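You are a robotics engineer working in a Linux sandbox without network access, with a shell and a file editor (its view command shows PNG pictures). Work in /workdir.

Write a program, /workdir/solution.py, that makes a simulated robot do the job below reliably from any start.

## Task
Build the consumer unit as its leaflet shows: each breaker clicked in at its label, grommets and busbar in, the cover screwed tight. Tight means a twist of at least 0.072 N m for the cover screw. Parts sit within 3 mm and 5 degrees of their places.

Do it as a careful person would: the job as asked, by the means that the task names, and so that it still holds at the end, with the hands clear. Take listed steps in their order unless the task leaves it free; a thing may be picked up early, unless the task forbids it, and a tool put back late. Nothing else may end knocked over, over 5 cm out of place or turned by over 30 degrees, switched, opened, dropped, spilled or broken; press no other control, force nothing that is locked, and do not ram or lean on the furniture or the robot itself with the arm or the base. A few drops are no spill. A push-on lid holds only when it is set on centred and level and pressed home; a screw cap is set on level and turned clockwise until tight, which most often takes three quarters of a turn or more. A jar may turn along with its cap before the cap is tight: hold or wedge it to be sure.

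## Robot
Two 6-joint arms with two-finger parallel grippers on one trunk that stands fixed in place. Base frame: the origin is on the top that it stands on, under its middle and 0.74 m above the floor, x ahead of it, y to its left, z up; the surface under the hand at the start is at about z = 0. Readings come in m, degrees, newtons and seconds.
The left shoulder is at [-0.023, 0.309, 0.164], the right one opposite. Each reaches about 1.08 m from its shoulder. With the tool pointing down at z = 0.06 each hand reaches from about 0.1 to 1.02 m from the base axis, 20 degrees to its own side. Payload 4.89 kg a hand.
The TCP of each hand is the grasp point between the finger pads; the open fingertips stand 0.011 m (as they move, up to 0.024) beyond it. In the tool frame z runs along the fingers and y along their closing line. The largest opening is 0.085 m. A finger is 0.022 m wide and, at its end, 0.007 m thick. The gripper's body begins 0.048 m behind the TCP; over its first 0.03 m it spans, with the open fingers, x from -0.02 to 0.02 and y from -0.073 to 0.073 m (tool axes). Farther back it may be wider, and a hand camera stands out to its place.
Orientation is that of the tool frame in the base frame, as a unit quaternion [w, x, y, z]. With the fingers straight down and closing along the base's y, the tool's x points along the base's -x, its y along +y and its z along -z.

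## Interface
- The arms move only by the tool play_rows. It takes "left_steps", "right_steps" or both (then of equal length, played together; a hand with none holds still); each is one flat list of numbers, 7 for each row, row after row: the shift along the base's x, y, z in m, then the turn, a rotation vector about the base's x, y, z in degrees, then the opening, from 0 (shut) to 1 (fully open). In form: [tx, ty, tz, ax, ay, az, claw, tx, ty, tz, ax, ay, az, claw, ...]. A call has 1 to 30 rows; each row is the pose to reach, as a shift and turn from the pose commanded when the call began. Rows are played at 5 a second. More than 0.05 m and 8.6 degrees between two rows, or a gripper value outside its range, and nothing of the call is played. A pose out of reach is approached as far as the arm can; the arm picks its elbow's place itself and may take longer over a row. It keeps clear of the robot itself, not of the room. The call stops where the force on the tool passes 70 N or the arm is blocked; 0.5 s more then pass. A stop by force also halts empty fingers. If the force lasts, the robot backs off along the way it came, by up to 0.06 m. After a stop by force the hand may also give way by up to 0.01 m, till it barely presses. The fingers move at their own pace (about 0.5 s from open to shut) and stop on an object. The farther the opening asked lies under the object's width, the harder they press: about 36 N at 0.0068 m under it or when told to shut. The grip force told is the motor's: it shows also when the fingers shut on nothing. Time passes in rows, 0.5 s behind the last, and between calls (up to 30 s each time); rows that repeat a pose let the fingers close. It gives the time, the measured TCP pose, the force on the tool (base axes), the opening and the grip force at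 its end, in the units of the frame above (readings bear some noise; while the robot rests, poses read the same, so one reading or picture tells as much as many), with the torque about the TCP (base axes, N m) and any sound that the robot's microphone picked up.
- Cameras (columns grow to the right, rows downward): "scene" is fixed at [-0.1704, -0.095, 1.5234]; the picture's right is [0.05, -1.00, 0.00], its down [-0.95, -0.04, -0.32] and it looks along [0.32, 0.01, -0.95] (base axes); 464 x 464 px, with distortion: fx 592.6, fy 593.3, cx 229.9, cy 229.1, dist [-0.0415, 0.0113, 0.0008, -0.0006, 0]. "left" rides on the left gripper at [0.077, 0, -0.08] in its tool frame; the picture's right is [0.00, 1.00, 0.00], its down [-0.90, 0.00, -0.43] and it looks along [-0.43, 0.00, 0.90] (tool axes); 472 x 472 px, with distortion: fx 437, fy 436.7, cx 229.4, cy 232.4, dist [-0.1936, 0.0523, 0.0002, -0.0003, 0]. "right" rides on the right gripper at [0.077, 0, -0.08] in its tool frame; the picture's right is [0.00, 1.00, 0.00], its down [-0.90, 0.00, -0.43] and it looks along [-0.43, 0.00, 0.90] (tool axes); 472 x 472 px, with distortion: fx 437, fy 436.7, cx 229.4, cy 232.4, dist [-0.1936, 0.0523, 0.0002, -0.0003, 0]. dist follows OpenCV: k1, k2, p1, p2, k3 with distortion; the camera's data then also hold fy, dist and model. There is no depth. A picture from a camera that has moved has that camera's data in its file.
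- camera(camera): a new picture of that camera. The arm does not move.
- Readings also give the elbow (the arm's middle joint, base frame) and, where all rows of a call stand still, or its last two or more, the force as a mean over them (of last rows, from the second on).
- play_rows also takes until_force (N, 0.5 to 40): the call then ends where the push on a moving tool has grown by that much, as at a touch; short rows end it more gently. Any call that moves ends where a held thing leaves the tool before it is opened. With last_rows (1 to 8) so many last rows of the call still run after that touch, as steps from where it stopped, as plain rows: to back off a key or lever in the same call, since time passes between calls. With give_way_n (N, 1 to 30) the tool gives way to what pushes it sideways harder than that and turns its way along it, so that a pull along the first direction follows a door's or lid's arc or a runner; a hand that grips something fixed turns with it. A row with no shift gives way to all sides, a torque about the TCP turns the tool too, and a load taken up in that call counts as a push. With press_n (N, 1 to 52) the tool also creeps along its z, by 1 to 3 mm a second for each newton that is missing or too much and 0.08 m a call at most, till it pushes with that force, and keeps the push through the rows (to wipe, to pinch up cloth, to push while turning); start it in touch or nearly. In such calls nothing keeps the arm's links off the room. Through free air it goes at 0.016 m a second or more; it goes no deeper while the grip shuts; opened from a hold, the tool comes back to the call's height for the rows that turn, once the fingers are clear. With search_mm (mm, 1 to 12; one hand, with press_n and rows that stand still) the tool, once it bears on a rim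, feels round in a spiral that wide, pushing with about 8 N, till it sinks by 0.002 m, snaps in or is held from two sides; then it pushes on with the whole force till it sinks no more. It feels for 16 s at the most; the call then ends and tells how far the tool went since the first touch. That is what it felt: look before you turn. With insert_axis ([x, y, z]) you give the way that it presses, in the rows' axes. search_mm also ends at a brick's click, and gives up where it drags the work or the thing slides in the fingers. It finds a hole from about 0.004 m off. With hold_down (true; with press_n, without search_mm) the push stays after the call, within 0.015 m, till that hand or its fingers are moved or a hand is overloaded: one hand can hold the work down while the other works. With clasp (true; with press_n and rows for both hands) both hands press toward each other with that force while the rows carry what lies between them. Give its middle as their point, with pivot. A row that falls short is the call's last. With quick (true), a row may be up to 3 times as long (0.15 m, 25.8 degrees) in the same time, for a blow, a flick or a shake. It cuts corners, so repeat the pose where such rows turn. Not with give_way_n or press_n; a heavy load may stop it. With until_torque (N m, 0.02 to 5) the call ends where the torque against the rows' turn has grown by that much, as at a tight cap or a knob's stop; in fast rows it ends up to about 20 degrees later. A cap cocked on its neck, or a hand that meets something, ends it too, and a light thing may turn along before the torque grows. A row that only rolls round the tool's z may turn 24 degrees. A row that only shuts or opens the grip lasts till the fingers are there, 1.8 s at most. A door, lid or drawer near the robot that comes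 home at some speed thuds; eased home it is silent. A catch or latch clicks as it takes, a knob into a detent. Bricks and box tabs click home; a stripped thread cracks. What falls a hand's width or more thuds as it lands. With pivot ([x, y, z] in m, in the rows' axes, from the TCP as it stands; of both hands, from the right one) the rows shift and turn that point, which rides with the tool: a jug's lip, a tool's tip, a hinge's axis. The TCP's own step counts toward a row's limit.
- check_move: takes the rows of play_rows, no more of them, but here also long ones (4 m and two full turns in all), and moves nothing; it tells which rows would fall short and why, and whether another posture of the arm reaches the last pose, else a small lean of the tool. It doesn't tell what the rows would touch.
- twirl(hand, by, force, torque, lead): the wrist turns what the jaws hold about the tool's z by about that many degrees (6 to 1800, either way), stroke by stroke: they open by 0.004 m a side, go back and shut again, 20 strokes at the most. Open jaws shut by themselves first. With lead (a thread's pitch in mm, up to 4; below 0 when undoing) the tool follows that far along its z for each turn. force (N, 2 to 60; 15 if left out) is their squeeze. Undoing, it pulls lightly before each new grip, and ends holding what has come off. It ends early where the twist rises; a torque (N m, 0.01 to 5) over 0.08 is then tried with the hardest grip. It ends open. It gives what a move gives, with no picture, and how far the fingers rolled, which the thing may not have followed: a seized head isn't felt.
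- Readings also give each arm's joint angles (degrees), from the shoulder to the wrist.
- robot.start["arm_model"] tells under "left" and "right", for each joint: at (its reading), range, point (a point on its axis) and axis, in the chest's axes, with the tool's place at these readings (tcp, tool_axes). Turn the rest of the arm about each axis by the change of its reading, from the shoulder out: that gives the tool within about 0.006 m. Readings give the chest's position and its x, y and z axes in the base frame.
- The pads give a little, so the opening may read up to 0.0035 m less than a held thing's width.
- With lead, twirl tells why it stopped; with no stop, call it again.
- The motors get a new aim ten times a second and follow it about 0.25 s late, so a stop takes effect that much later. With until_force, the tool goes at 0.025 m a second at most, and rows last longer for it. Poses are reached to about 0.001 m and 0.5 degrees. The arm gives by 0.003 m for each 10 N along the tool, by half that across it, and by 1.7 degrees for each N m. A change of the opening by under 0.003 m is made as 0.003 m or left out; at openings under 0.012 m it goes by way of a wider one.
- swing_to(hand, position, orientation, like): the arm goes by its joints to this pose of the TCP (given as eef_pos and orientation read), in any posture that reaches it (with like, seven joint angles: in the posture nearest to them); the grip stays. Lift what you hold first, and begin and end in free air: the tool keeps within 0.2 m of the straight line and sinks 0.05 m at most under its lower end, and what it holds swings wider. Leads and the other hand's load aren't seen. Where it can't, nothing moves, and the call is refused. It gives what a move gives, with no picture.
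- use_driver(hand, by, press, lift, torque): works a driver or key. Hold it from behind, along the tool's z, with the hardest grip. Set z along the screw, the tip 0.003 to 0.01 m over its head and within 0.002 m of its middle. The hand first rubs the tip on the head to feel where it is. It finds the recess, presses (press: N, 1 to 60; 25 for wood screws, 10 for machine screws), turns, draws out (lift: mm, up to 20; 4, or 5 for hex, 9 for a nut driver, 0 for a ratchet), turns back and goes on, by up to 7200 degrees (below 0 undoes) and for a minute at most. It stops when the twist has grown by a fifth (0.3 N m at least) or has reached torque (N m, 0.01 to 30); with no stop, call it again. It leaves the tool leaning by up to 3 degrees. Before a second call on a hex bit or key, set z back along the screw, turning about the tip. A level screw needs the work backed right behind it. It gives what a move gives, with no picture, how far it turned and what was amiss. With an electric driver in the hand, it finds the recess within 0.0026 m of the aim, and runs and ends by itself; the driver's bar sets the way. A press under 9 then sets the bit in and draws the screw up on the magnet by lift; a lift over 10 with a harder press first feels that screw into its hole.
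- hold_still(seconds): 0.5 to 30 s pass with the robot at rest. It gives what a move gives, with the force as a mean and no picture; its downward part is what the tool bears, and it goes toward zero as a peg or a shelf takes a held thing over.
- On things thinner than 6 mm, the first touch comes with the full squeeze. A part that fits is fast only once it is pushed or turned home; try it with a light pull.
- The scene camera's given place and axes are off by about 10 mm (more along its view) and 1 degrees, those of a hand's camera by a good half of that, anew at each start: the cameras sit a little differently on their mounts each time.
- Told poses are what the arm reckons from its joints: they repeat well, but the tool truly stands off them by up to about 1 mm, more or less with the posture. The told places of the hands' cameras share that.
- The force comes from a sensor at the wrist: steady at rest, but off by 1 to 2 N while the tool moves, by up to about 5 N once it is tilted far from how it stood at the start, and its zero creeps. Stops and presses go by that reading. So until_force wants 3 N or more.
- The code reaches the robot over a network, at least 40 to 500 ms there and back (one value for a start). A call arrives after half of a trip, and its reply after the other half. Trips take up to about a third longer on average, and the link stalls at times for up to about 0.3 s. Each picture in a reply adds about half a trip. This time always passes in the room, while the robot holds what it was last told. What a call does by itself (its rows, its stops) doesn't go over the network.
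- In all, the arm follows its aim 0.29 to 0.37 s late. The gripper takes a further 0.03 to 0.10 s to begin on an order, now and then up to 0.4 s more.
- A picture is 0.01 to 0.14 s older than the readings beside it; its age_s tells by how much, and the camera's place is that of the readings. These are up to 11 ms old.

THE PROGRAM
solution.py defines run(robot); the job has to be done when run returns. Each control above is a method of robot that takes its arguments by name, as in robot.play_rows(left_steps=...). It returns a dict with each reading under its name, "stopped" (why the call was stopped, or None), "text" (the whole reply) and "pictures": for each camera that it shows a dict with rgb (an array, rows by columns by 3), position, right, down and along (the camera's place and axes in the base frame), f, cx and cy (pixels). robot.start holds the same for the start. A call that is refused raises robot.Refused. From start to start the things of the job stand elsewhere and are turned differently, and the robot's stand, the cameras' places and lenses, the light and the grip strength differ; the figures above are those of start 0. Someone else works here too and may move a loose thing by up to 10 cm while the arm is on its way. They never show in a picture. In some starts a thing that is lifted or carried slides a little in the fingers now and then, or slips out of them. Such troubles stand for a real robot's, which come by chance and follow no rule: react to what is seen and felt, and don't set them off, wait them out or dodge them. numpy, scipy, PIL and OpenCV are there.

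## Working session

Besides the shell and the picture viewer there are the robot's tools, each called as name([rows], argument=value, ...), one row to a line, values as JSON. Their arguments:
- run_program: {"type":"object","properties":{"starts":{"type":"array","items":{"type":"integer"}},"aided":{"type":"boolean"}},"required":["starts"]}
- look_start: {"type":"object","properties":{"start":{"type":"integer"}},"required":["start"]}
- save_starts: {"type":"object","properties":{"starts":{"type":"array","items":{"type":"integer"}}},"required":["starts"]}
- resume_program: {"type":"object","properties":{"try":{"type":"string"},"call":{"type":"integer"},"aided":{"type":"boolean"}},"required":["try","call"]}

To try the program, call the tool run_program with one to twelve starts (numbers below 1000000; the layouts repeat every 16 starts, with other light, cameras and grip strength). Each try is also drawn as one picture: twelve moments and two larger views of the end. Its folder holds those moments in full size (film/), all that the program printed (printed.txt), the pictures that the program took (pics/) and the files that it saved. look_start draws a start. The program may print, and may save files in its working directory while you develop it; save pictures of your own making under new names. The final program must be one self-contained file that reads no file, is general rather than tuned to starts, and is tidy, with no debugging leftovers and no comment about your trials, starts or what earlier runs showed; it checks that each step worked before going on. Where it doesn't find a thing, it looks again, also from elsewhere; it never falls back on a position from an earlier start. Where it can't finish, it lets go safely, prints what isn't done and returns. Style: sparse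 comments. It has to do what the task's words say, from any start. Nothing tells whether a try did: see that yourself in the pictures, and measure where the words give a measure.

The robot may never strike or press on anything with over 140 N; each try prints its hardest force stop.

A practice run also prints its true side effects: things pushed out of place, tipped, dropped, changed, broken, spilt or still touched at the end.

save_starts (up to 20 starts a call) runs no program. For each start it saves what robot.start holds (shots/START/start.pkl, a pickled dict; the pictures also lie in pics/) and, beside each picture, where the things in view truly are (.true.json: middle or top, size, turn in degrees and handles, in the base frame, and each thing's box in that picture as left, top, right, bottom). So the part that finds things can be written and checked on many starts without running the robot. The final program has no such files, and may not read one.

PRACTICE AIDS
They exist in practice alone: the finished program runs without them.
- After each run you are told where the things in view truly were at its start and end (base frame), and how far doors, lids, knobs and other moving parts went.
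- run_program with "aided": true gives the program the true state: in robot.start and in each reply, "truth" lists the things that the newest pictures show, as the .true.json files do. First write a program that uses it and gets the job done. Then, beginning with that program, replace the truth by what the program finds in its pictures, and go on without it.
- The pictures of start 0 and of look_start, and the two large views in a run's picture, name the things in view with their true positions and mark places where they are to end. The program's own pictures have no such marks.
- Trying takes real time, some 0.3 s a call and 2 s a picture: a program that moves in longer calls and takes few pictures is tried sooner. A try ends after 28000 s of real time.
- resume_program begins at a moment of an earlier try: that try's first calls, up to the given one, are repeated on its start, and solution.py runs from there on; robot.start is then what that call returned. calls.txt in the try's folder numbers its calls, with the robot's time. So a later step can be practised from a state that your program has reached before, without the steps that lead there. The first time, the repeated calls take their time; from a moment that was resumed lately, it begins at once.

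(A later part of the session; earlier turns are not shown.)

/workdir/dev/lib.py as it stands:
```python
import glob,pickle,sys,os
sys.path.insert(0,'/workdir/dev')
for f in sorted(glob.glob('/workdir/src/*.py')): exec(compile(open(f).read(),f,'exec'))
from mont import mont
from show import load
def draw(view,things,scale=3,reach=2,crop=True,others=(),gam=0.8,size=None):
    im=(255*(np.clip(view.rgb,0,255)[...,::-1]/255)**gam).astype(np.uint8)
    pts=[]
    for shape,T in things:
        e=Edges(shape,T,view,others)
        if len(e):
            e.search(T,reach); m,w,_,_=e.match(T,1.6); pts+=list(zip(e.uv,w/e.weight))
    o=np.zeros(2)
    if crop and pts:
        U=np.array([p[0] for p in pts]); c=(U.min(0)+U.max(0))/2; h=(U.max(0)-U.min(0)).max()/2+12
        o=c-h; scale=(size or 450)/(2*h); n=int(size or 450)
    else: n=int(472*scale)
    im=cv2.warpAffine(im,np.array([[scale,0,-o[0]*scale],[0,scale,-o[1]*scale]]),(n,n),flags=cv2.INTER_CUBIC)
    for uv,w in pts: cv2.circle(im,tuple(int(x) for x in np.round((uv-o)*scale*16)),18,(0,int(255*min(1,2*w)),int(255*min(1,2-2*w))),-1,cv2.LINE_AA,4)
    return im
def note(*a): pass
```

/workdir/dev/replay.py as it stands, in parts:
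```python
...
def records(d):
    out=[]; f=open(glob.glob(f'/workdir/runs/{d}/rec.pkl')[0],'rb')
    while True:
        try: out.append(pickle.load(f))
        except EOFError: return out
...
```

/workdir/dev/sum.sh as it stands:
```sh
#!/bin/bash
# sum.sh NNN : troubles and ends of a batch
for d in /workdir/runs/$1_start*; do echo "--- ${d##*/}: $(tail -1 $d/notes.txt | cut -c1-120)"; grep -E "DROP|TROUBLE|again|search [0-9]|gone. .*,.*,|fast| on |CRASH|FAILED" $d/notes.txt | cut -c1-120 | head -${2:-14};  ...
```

```bash
cd /workdir; dev/sum.sh 070 12; grep -vE "best$|gone\? .* \[0\]" runs/070_start193/notes.txt | cut -c1-150 | head -150
```

```text
--- 070_start193: 232 == FAILED grommet 1 the grommet has moved
62 TROUBLE the grommet slipped
74 search 3 [] [0.26, 0.17, 0.0] [-0.0, 1.0, 0.0]
102 TROUBLE the place on the table isn't free
132 TROUBLE the grommet has moved
139 gone? grommet [0.13, 0.18, 0.0]
151 search 3 [] [0.11, -0.03, 0.01] [-0.0, -1.0, 0.0]
167 TROUBLE the grommet has moved
174 search 3 [] [0.12, -0.03, 0.0] [0.0, 1.0, -0.0]
232 search 3 [] [0.14, -0.08, 0.0] [0.0, 1.0, -0.01]
232 == FAILED grommet 1 the grommet has moved
--- 070_start199: 513 == DONE 1327 1247 179 384
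351 TROUBLE the screw slipped
366 search 3 [] [0.13, 0.21, 0.0] [-0.98, 0.0, 0.18]
--- 070_start205: 528 == DONE 1380 1317 204 378
346 TROUBLE the cover has moved
353 search 3 [] [0.41, 0.3, 0.01] [-0.0, 0.0, 1.0]
--- 070_start206: 679 == DONE 2173 1728 285 374
331 TROUBLE the busbar slipped
338 search 3 [] [0.11, -0.22, 0.0] [0.0, 1.0, -0.0]
362 TROUBLE the busbar slipped
368 search 3 [] [0.14, -0.2, 0.0] [-0.0, 1.0, 0.0]
393 TROUBLE the busbar slipped
400 search 3 [] [0.09, -0.15, 0.0] [0.0, 1.0, 0.0]
417 TROUBLE the busbar has moved
424 search 3 [] [0.14, -0.24, 0.0] [-0.0, 1.0, -0.0]
454 TROUBLE the busbar has moved
461 search 3 [] [0.13, -0.29, 0.0] [-0.0, 1.0, -0.0]
481 search 3 [] [0.2, -0.37, 0.0] [0.0, 1.0, 0.0]
606 TROUBLE the screw slipped
--- 070_start208: 521 == DONE 1511 1381 204 369
124 TROUBLE the main switch slipped
133 search 3 [] [0.33, -0.41, 0.02] [1.0, -0.0, -0.0]
303 TROUBLE the lighting breaker slipped
309 search 3 [] [0.34, -0.23, 0.01] [-1.0, -0.0, -0.01]
454 TROUBLE the screw slipped
--- 070_start224: 498 == DONE 1515 1356 177 368
228 TROUBLE the hob breaker slipped
235 search 3 [] [0.43, -0.18, 0.04] [-0.0, -0.0, 1.0]
--- 070_start240: 486 == DONE 1372 1273 197 368
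120 TROUBLE the main switch has moved
130 search 3 [] [0.47, -0.43, 0.02] [1.0, 0.01, -0.01]
--- 070_start256: 497 == DONE 1391 1282 180 380
367 TROUBLE the fingers missed the screw
387 search 3 [] [0.17, 0.49, 0.0] [-0.98, 0.0, 0.18]
0 == 0 finding the parts 0 0
53 driver 0.64
53 == 1 grommet 1 106 272
53 plan grommet left False -0.67 0.91
56 locate grommet 0.74 [0.23, -0.54, 0.01] 0.69 
59 locate grommet 0.82 [0.06, 0.31, -0.07] 0.17 
59 down [-0.35, -0.94, -0.07] 0.25
60 gap 0.0094 0.009
62 TROUBLE the grommet slipped
68 gone? grommet [0.27, 0.0]
68    best (('grommet', 'busbar'), np.float64(0.77), [0.259, 0.166, 0.004])
74 holds up? grommet 0.77 186.0
74 search 3 [] [0.26, 0.17, 0.0] [-0.0, 1.0, 0.0]
74 plan grommet left False 1.03 1.0
76 locate grommet 0.74 [-21.0, 21.1, 0.1] 179.97 
76 plan grommet left False 1.0 1.0
78 locate grommet 0.77 [-0.2, 0.04, 0.03] 0.0858 
81 locate grommet 0.67 [-0.21, -0.26, 0.15] 0.12 
81 down [0.67, 0.52, -0.13] 0.22
82 gap 0.0343 0.034
87    firm 0.59 slid 0.59
87 in hand 0.59 [0.55, -0.85, 0.23] [0.06, 0.21, -0.18]
89 set [0.45, -0.54, 0.13]
91 plan grommet left False 0.47 0.71
94 locate grommet 0.57 [0.09, -0.6, 0.02] 0.15 
97 locate grommet 0.41 [-0.04, 0.53, -0.02] 0.28 
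97 down [0.32, -0.38, 0.25] 0.19
98 gap 0.0343 0.034
101    firm 0.37 slid 0.54
101 in hand 0.54 [-5.9, -0.5, 1.0] [-0.2, -2.24, 0.39]
102 TROUBLE the place on the table isn't free
105    firm 0.15 slid 0.57
105 in hand 0.57 [-0.6, 1.9, 5.7] [-0.07, 1.96, -0.07]
107 set [0.2, -0.0, -8.9]
109 plan grommet right False 0.79 0.71
112 locate grommet 0.53 [0.74, -1.56, -0.02] 0.73 
115 locate grommet 0.58 [25.3, 15.0, -0.1] 179.72 
115 plan grommet right False 7.19 0.96
119 locate grommet 0.58 [-25.6, -15.3, 0.1] 179.93 
119 plan grommet right False 0.79 0.7
122 locate grommet 0.55 [0.15, 0.26, 0.03] 0.1 
125 locate grommet 0.46 [25.7, 15.1, -0.3] 179.94 
125 plan grommet right False 7.17 0.96
129 locate grommet 0.59 [-25.6, -15.1, 0.3] 179.92 
129 plan grommet right False 0.79 0.7
132 locate grommet 0.45 [3.3, 1.8, -0.0] 0.0586 
132 TROUBLE the grommet has moved
139 gone? grommet [0.13, 0.18, 0.0]
139    best (('grommet', 'busbar'), np.float64(0.65), [0.11, -0.031, 0.007]) (('grommet', 'busbar'), np.float64(0.59), [0.11, -0.032, 0.011])
145 holds up? grommet 0.6 146.0
151 holds up? grommet 0.67 199.0
151 search 3 [] [0.11, -0.03, 0.01] [-0.0, -1.0, 0.0]
151 plan grommet right False 20.86 0.71
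154 locate grommet 0.65 [-0.09, -0.5, 0.09] 0.37 
157 locate grommet 0.5 [0.05, -0.18, 0.52] 0.38 
157 down [-0.78, 0.24, -0.41] 0.37
158 gap 0.0339 0.034
161    firm 0.67 slid 0.85
161 in hand 0.85 [2.05, -0.26, -2.25] [0.22, 0.51, -0.2]
163 set [0.5, 0.3, 5.1]
165 plan grommet right False 0.75 0.71
167 locate grommet 0.37 [26.8, 15.9, -0.0] 179.99 
167 TROUBLE the grommet has moved
174    best (('grommet', 'busbar'), np.float64(0.82), [0.119, -0.025, 0.004])
174 search 3 [] [0.12, -0.03, 0.0] [0.0, 1.0, -0.0]
174 plan grommet right False 7.28 0.97
176 locate grommet 0.76 [-25.7, -15.5, -0.4] 179.85 
176 plan grommet right False 0.62 0.71
179 locate grommet 0.77 [-0.0, -0.07, -0.09] 0.0941 
182 locate grommet 0.71 [25.9, 15.2, 0.5] 179.77 
182 plan grommet right False 7.25 0.97
186 locate grommet 0.76 [-26.0, -15.0, -0.3] 179.85 
186 plan grommet right False 0.62 0.71
189 locate grommet 0.76 [0.05, -0.2, -0.09] 0.14 
192 locate grommet 0.69 [25.8, 15.1, 0.5] 179.78 
192 plan grommet right False 7.26 0.97
196 locate grommet 0.75 [-25.5, -14.8, -0.4] 179.79 
196 plan grommet right False 0.62 0.71
199 locate grommet 0.78 [-0.3, -0.15, -0.08] 0.14 
202 locate grommet 0.69 [25.7, 15.2, 0.4] 179.79 
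202 plan grommet right False 7.27 0.97
206 locate grommet 0.76 [-25.7, -15.0, -0.4] 179.83 
206 plan grommet right False 0.62 0.71
209 locate grommet 0.78 [-0.09, -0.16, -0.13] 0.17 
212 locate grommet 0.7 [26.0, 15.2, 0.4] 179.83 
212 plan grommet right False 7.26 0.97
215 locate grommet 0.73 [-0.27, -0.04, 0.1] 0.13 
218 locate grommet 0.6 [0.02, -0.14, -0.09] 0.0921 
218 down [-0.02, 0.22, 0.4] 0.24
219 gap 0.0339 0.034
222    firm 0.67 slid 0.81
222 in hand 0.81 [2.1, -0.1, -3.6] [-0.0, -10.2, -0.0]
224 set [-0.1, 0.32, 0.18]
232    best (('grommet', 'busbar'), np.float64(0.85), [0.14, -0.084, 0.004])
232 search 3 [] [0.14, -0.08, 0.0] [0.0, 1.0, -0.01]
232 == FAILED grommet 1 the grommet has moved
```

```bash
cd /workdir/dev; cat > t_tmp.py <<'E'
from replay import *
R=records('070_start193'); last=None
for k,(n,kw,r) in enumerate(R):
    g=[(t['centre'],t['yaw'],t['tilt'] if 'tilt' in t else '') for t in r.get('truth') or [] if t['name']=='cable grommet']
    if n=='camera' and k>53: print(k,kw['camera'],g)
E
python3 t_tmp.py; sed -n '60,135p' ../runs/070_start193/log.txt | cut -c1-200; ls ../runs/070_start193/pics | grep png | tr '\n' ' '
```

```text
56 left [([0.179, 0.254, 0.015], 123.0, 0), ([0.244, 0.178, 0.015], -133.0, 0), ([0.115, 0.008, 0.015], -24.0, 0)]
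59 left [([0.179, 0.254, 0.015], 123.0, 0), ([0.244, 0.178, 0.015], -133.0, 0), ([0.115, 0.008, 0.015], -24.0, 0)]
64 left [([0.179, 0.254, 0.015], 123.0, 0), ([0.257, 0.165, 0.005], -135.0, 90), ([0.253, 0.175, 0.014], -116.0, 90)]
66 left [([0.179, 0.254, 0.015], 123.0, 0), ([0.257, 0.165, 0.005], -135.0, 90), ([0.253, 0.175, 0.014], -116.0, 90)]
68 left [([0.179, 0.254, 0.015], 123.0, 0), ([0.257, 0.165, 0.005], -135.0, 90), ([0.253, 0.175, 0.014], -116.0, 90)]
70 left [([0.179, 0.254, 0.015], 123.0, 0), ([0.257, 0.165, 0.005], -135.0, 90), ([0.253, 0.175, 0.014], -116.0, 90)]
72 left [([0.179, 0.254, 0.015], 123.0, 0), ([0.257, 0.165, 0.005], -135.0, 90), ([0.253, 0.175, 0.014], -116.0, 90)]
74 left [([0.179, 0.254, 0.015], 123.0, 0), ([0.257, 0.165, 0.005], -135.0, 90), ([0.253, 0.175, 0.014], -116.0, 90)]
76 left [([0.179, 0.254, 0.015], 123.0, 0), ([0.257, 0.165, 0.005], -135.0, 90), ([0.253, 0.175, 0.014], -116.0, 90)]
78 left [([0.179, 0.254, 0.015], 123.0, 0), ([0.257, 0.165, 0.005], -135.0, 90), ([0.253, 0.175, 0.014], -116.0, 90)]
81 left [([0.179, 0.254, 0.015], 123.0, 0), ([0.257, 0.165, 0.005], -135.0, 90), ([0.253, 0.175, 0.014], -116.0, 90)]
87 left [([0.179, 0.254, 0.015], 123.0, 0), ([0.119, 0.136, 0.117], -120.0, 90), ([0.108, 0.142, 0.126], -118.0, 94)]
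94 left [([0.179, 0.254, 0.015], 123.0, 0), ([0.118, 0.136, 0.005], -120.0, 90), ([0.108, 0.141, 0.014], -118.0, 90)]
97 left [([0.179, 0.254, 0.015], 123.0, 0), ([0.118, 0.136, 0.005], -120.0, 90), ([0.108, 0.141, 0.014], -118.0, 90)]
101 left [([0.179, 0.254, 0.015], 123.0, 0), ([0.121, 0.136, 0.125], -90.0, 1), ([0.112, 0.136, 0.114], -90.0, 178)]
105 left [([0.179, 0.254, 0.015], 123.0, 0), ([0.118, -0.025, 0.116], -61.0, 90), ([0.108, -0.031, 0.125], -59.0, 90)]
112 right [([0.179, 0.254, 0.015], 123.0, 0), ([0.12, -0.026, 0.005], -60.0, 90), ([0.11, -0.032, 0.014], -59.0, 90)]
115 right [([0.179, 0.254, 0.015], 123.0, 0), ([0.12, -0.026, 0.005], -60.0, 90), ([0.11, -0.032, 0.014], -59.0, 90)]
119 right [([0.179, 0.254, 0.015], 123.0, 0), ([0.12, -0.026, 0.005], -60.0, 90), ([0.11, -0.032, 0.014], -59.0, 90)]
122 right [([0.179, 0.254, 0.015], 123.0, 0), ([0.12, -0.026, 0.005], -60.0, 90), ([0.11, -0.032, 0.014], -59.0, 90)]
125 right [([0.179, 0.254, 0.015], 123.0, 0), ([0.12, -0.026, 0.005], -60.0, 90), ([0.11, -0.032, 0.014], -59.0, 90)]
129 right [([0.179, 0.254, 0.015], 123.0, 0), ([0.12, -0.026, 0.005], -60.0, 90), ([0.11, -0.032, 0.014], -59.0, 90)]
132 right [([0.179, 0.254, 0.015], 123.0, 0), ([0.12, -0.026, 0.005], -60.0, 90), ([0.11, -0.032, 0.014], -59.0, 90)]
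135 right [([0.179, 0.254, 0.015], 123.0, 0), ([0.12, -0.026, 0.005], -60.0, 90), ([0.11, -0.032, 0.014], -59.0, 90)]
137 right [([0.179, 0.254, 0.015], 123.0, 0), ([0.12, -0.026, 0.005], -60.0, 90), ([0.11, -0.032, 0.014], -59.0, 90)]
139 right [([0.179, 0.254, 0.015], 123.0, 0), ([0.12, -0.026, 0.005], -60.0, 90), ([0.11, -0.032, 0.014], -59.0, 90)]
141 right [([0.179, 0.254, 0.015], 123.0, 0), ([0.12, -0.026, 0.005], -60.0, 90), ([0.11, -0.032, 0.014], -59.0, 90)]
143 right [([0.179, 0.254, 0.015], 123.0, 0), ([0.12, -0.026, 0.005], -60.0, 90), ([0.11, -0.032, 0.014], -59.0, 90)]
145 right [([0.179, 0.254, 0.015], 123.0, 0), ([0.12, -0.026, 0.005], -60.0, 90), ([0.11, -0.032, 0.014], -59.0, 90)]
147 right [([0.179, 0.254, 0.015], 123.0, 0), ([0.12, -0.026, 0.005], -60.0, 90), ([0.11, -0.032, 0.014], -59.0, 90)]
149 right [([0.179, 0.254, 0.015], 123.0, 0), ([0.12, -0.026, 0.005], -60.0, 90), ([0.11, -0.032, 0.014], -59.0, 90)]
151 right [([0.179, 0.254, 0.015], 123.0, 0), ([0.12, -0.026, 0.005], -60.0, 90), ([0.11, -0.032, 0.014], -59.0, 90)]
154 right [([0.179, 0.254, 0.015], 123.0, 0), ([0.12, -0.026, 0.005], -60.0, 90), ([0.11, -0.032, 0.014], -59.0, 90)]
157 right [([0.179, 0.254, 0.015], 123.0, 0), ([0.12, -0.026, 0.005], -60.0, 90), ([0.11, -0.032, 0.014], -59.0, 90)]
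161 right [([0.179, 0.254, 0.015], 123.0, 0), ([0.119, -0.026, 0.005], -60.0, 90), ([0.2, -0.184, 0.119], 30.0, 90)]
167 right [([0.179, 0.254, 0.015], 123.0, 0), ([0.119, -0.026, 0.005], -60.0, 90), ([0.2, -0.184, 0.005], 30.0, 90)]
170 right [([0.179, 0.254, 0.015], 123.0, 0), ([0.119, -0.026, 0.005], -60.0, 90), ([0.2, -0.184, 0.005], 30.0, 90)]
172 right [([0.179, 0.254, 0.015], 123.0, 0), ([0.119, -0.026, 0.005], -60.0, 90), ([0.2, -0.184, 0.005], 30.0, 90)]
174 right [([0.179, 0.254, 0.015], 123.0, 0), ([0.119, -0.026, 0.005], -60.0, 90), ([0.2, -0.184, 0.005], 30.0, 90)]
176 right [([0.179, 0.254, 0.015], 123.0, 0), ([0.119, -0.026, 0.005], -60.0, 90), ([0.2, -0.184, 0.005], 30.0, 90)]
179 right [([0.179, 0.254, 0.015], 123.0, 0), ([0.119, -0.026, 0.005], -60.0, 90), ([0.2, -0.184, 0.005], 30.0, 90)]
182 right [([0.179, 0.254, 0.015], 123.0, 0), ([0.119, -0.026, 0.005], -60.0, 90), ([0.2, -0.184, 0.005], 30.0, 90)]
186 right [([0.179, 0.254, 0.015], 123.0, 0), ([0.119, -0.026, 0.005], -60.0, 90), ([0.2, -0.184, 0.005], 30.0, 90)]
189 right [([0.179, 0.254, 0.015], 123.0, 0), ([0.119, -0.026, 0.005], -60.0, 90), ([0.2, -0.184, 0.005], 30.0, 90)]
192 right [([0.179, 0.254, 0.015], 123.0, 0), ([0.119, -0.026, 0.005], -60.0, 90), ([0.2, -0.184, 0.005], 30.0, 90)]
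196 right [([0.179, 0.254, 0.015], 123.0, 0), ([0.119, -0.026, 0.005], -60.0, 90), ([0.2, -0.184, 0.005], 30.0, 90)]
199 right [([0.179, 0.254, 0.015], 123.0, 0), ([0.119, -0.026, 0.005], -60.0, 90), ([0.2, -0.184, 0.005], 30.0, 90)]
202 right [([0.179, 0.254, 0.015], 123.0, 0), ([0.119, -0.026, 0.005], -60.0, 90), ([0.2, -0.184, 0.005], 30.0, 90)]
206 right [([0.179, 0.254, 0.015], 123.0, 0), ([0.119, -0.026, 0.005], -60.0, 90), ([0.2, -0.184, 0.005], 30.0, 90)]
209 right [([0.179, 0.254, 0.015], 123.0, 0), ([0.119, -0.026, 0.005], -60.0, 90), ([0.2, -0.184, 0.005], 30.0, 90)]
212 right [([0.179, 0.254, 0.015], 123.0, 0), ([0.119, -0.026, 0.005], -60.0, 90), ([0.2, -0.184, 0.005], 30.0, 90)]
215 right [([0.179, 0.254, 0.015], 123.0, 0), ([0.119, -0.026, 0.005], -60.0, 90), ([0.2, -0.184, 0.005], 30.0, 90)]
218 right [([0.179, 0.254, 0.015], 123.0, 0), ([0.119, -0.026, 0.005], -60.0, 90), ([0.2, -0.184, 0.005], 30.0, 90)]
222 right [([0.179, 0.254, 0.015], 123.0, 0), ([0.14, -0.083, 0.116], 180.0, 90), ([0.2, -0.184, 0.005], 30.0, 90)]
228 right [([0.179, 0.254, 0.015], 123.0, 0), ([0.14, -0.084, 0.005], 180.0, 90), ([0.2, -0.184, 0.005], 30.0, 90)]
230 right [([0.179, 0.254, 0.015], 123.0, 0), ([0.14, -0.084, 0.005], 180.0, 90), ([0.2, -0.184, 0.005], 30.0, 90)]
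232 right [([0.179, 0.254, 0.015], 123.0, 0), ([0.14, -0.084, 0.005], 180.0, 90), ([0.2, -0.184, 0.005], 30.0, 90)]
60 154.8 play_rows left 3 {} [0.1262, 0.0027, 0.0388] [0.9, -1.9, 1.0] 0.0094 
61 160.5 play_rows left 13 {'until_force': 20} [0.1259, 0.003, 0.151] [0.9, -1.3, 0.3] 0.009 
62 163.8 play_rows left 13 {} [0.1264, 0.0618, 0.1523] [-0.7, -0.6, 0.2] 0.0 heard: thud | stopped in row 12 (left hand): the held thing left the tool; the commanded pose is now the measured one
63 165.7 play_rows left 4 {} [0.0958, 0.0286, 0.2257] [-0.7, -0.3, 0.4] 0.085 
64 165.7 camera left 0 {'camera': 'left'}    taken
65 169.0 play_rows left 9 {} [0.131, 0.0201, 0.2251] [-1.2, -0.1, 0.6] 0.085 
66 169.0 camera left 0 {'camera': 'left'}    taken
67 174.2 play_rows left 18 {} [0.0868, 0.0615, 0.2265] [-0.1, -0.6, 0.5] 0.085 
68 174.2 camera left 0 {'camera': 'left'}    taken
69 183.3 play_rows left 8 {} [0.2286, 0.1483, 0.1997] [-0.8, -0.4, 0.9] 0.085 
70 183.3 camera left 0 {'camera': 'left'}    taken
71 186.8 play_rows left 10 {} [0.2588, 0.1311, 0.1995] [-1.2, -0.1, 0.4] 0.085 
72 186.8 camera left 0 {'camera': 'left'}    taken
73 191.9 play_rows left 18 {} [0.2289, 0.1822, 0.2003] [1.0, -1.4, 0.6] 0.085 
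74 191.9 camera left 0 {'camera': 'left'}    taken
75 217.8 play_rows left 23 {} [0.2586, 0.1661, 0.1302] [-0.1, -0.2, 0.5] 0.048 
76 217.8 camera left 0 {'camera': 'left'}    taken
77 242.9 play_rows left 2 {} [0.2588, 0.1652, 0.1302] [-0.3, 0.4, 0.2] 0.048 
78 242.9 camera left 0 {'camera': 'left'}    taken
79 246.4 play_rows left 6 {'until_force': 20} [0.2589, 0.1659, 0.0847] [-0.8, -0.5, 1.1] 0.048 
80 250.1 play_rows left 13 {'until_force': 6} [0.2592, 0.1659, 0.0248] [-0.5, -0.1, 0.5] 0.048 
81 250.1 camera left 0 {'camera': 'left'}    taken
82 252.5 play_rows left 3 {} [0.2592, 0.1659, 0.025] [-0.6, -0.3, 1.1] 0.0343 
83 258.2 play_rows left 13 {'until_force': 20} [0.2586, 0.1658, 0.1367] [-0.1, -1.2, 0.0] 0.0343 
84 263.8 play_rows left 22 {} [0.194, 0.1438, 0.1375] [0.2, 0.0, 0.7] 0.0343 
85 269.2 play_rows left 22 {} [0.1291, 0.1349, 0.1362] [0.0, 0.0, -0.4] 0.0343 
86 271.0 play_rows left 4 {} [0.1197, 0.136, 0.137] [-0.3, -0.5, 0.1] 0.0343 
87 271.0 camera left 0 {'camera': 'left'}    taken
88 276.9 play_rows left 22 {'until_force': 5} [0.1194, 0.1353, 0.0373] [-0.9, -0.1, 1.0] 0.0343 
89 280.6 play_rows left 30 {'until_force': 3} [0.1196, 0.1347, 0.025] [-0.6, 0.0, 1.0] 0.0343 stopped in row 15 (left hand): the force on the tool changed by as much as was asked; the commanded pose n
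90 282.5 play_rows left 3 {} [0.1196, 0.1348, 0.025] [-0.4, -0.2, 0.6] 0.048 
91 287.8 play_rows left 12 {'until_force': 20} [0.1188, 0.1362, 0.1301] [-0.1, -0.1, 0.0] 0.048 
92 297.2 play_rows left 22 {} [0.2085, 0.0829, 0.1334] [0.0, -2.1, 0.7] 0.048 
93 299.0 play_rows left 4 {} [0.2219, 0.076, 0.13] [1.0, -2.9, 0.3] 0.048 
94 299.0 camera left 0 {'camera': 'left'}    taken
95 304.2 play_rows left 10 {'until_force': 20} [0.1689, 0.1076, 0.0676] [0.9, -3.0, 0.5] 0.048 
96 307.8 play_rows left 13 {'until_force': 6} [0.1322, 0.1284, 0.0258] [0.9, -2.5, 0.7] 0.048 
97 307.8 camera left 0 {'camera': 'left'}    taken
98 310.1 play_rows left 3 {} [0.132, 0.1283, 0.026] [0.8, -3.0, 1.2] 0.0343 
99 315.8 play_rows left 13 {'until_force': 20} [0.1319, 0.1281, 0.1379] [0.8, -2.8, -0.6] 0.0343 
100 321.0 play_rows left 20 {} [0.0995, 0.136, 0.1406] [-1.4, 1.0, 0.0] 0.0343 
101 321.0 camera left 0 {'camera': 'left'}    taken
102 327.1 play_rows left 22 {'until_force': 5} [0.0946, 0.1362, 0.0435] [-1.3, 1.2, 0.2] 0.0339 stopped in row 22 (left hand): the force on the tool changed by as much as was asked; the commanded pose
103 332.1 play_rows left 10 {'until_force': 30} [0.0993, 0.1363, 0.1408] [-1.7, 1.1, -0.2] 0.0339 
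104 337.9 play_rows left 23 {} [0.1314, -0.0176, 0.1378] [-0.4, -1.5, 0.0] 0.0339 
105 337.9 camera left 0 {'camera': 'left'}    taken
106 343.8 play_rows left 20 {'until_force': 5} [0.1336, -0.0182, 0.0468] [0.0, -1.5, -0.2] 0.0339 
107 349.5 play_rows left 30 {'until_force': 3} [0.1333, -0.0181, 0.0262] [-0.4, -1.7, 1.0] 0.0339 stopped in row 24 (left hand): the force on the tool changed by as much as was asked; the commanded po
108 351.2 play_rows left 3 {} [0.1333, -0.018, 0.0262] [-0.4, -1.5, 0.1] 0.0484 
109 358.4 play_rows left 16 {'until_force': 20} [0.2241, 0.0354, 0.1303] [-0.5, -1.8, -1.1] 0.0484 
110 371.8 play_rows left 22 {} [-0.1064, 0.2485, 0.5838] [-0.9, -0.5, 0.4] 0.0484 
111 377.0 play_rows right 20 {} [0.2225, 0.0346, 0.1301] [-2.8, 2.0, -0.4] 0.048 
112 377.0 camera right 0 {'camera': 'right'}    taken
113 382.2 play_rows right 10 {'until_force': 20} [0.1688, 0.0032, 0.0678] [-2.5, 2.3, 0.2] 0.048 
114 385.9 play_rows right 13 {'until_force': 6} [0.1324, -0.0187, 0.0254] [-2.6, 2.2, -0.1] 0.048 
115 385.9 camera right 0 {'camera': 'right'}    taken
116 417.4 play_rows right 16 {'until_force': 20} [0.2221, 0.0345, 0.1306] [-2.3, 1.7, -0.1] 0.0413 
117 422.9 play_rows right 22 {} [0.1631, 0.0003, 0.1663] [-0.3, 1.4, -0.5] 0.0413 
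118 425.3 play_rows right 7 {} [0.1556, -0.0054, 0.1298] [-1.0, 1.5, -0.1] 0.0413 
119 425.3 camera right 0 {'camera': 'right'}    taken
120 436.9 play_rows right 22 {} [0.2155, 0.0311, 0.1643] [-2.1, 1.9, 0.0] 0.048 
121 439.3 play_rows right 7 {} [0.2236, 0.0352, 0.1299] [-3.0, 2.2, -0.2] 0.048 
122 439.3 camera right 0 {'camera': 'right'}    taken
123 444.6 play_rows right 10 {'until_force': 20} [0.1684, 0.0033, 0.0681] [-2.8, 2.3, -0.1] 0.048 
124 448.4 play_rows right 14 {'until_force': 6} [0.1327, -0.0186, 0.0248] [-2.6, 1.2, 0.4] 0.048 
125 448.4 camera right 0 {'camera': 'right'}    taken
126 479.4 play_rows right 16 {'until_force': 20} [0.2234, 0.035, 0.13] [-3.0, 1.8, -0.4] 0.0413 
127 485.1 play_rows right 22 {} [0.164, 0.0008, 0.1659] [-0.6, 1.7, -0.6] 0.0413 
128 487.5 play_rows right 7 {} [0.1552, -0.0048, 0.1301] [-0.9, 1.2, -0.1] 0.0413 
129 487.5 camera right 0 {'camera': 'right'}    taken
130 499.0 play_rows right 22 {} [0.2158, 0.0319, 0.1643] [-2.1, 2.1, 0.5] 0.048 
131 501.4 play_rows right 7 {} [0.2244, 0.0364, 0.1305] [-3.0, 2.1, 0.0] 0.048 
132 501.4 camera right 0 {'camera': 'right'}    taken
133 503.3 play_rows right 1 {'until_force': 30} [0.2243, 0.0363, 0.1306] [-2.5, 1.9, 0.0] 0.048 
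134 505.8 play_rows right 7 {} [0.0973, -0.0497, 0.2253] [0.3, 0.9, 0.1] 0.085 
135 505.8 camera right 0 {'camera': 'right'}    taken
000_left.png 000_right.png 000_scene.png 004_left.png 007_left.png 009_left.png 012_left.png 014_left.png 017_left.png 020_left.png 022_left.png 025_left.png 027_left.png 030_left.png 032_left.png 035_left.png 037_left.png 043_right.png 046_right.png 048_right.png 051_right.png 053_right.png 056_right.png 058_right.png 061_right.png 063_right.png 066_right.png 068_right.png 072_left.png 076_left.png 082_left.png 085_left.png 087_left.png 090_left.png 092_left.png 094_left.png 097_left.png 100_left.png 103_left.png 110_left.png 119_left.png 122_left.png 127_left.png 132_left.png 140_right.png 144_right.png 149_right.png 152_right.png 156_right.png 161_right.png 164_right.png 168_right.png 170_right.png 172_right.png 174_right.png 176_right.png 178_right.png 180_right.png 183_right.png 185_right.png 188_right.png 192_right.png 196_right.png 203_right.png 206_right.png 208_right.png 210_right.png 213_right.png 216_right.png 219_right.png 224_right.png 227_right.png 230_right.png 235_right.png 238_right.png 241_right.png 246_right.png 249_right.png 252_right.png 256_right.png 259_right.png 263_right.png 269_right.png 271_right.png 274_right.png 
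```

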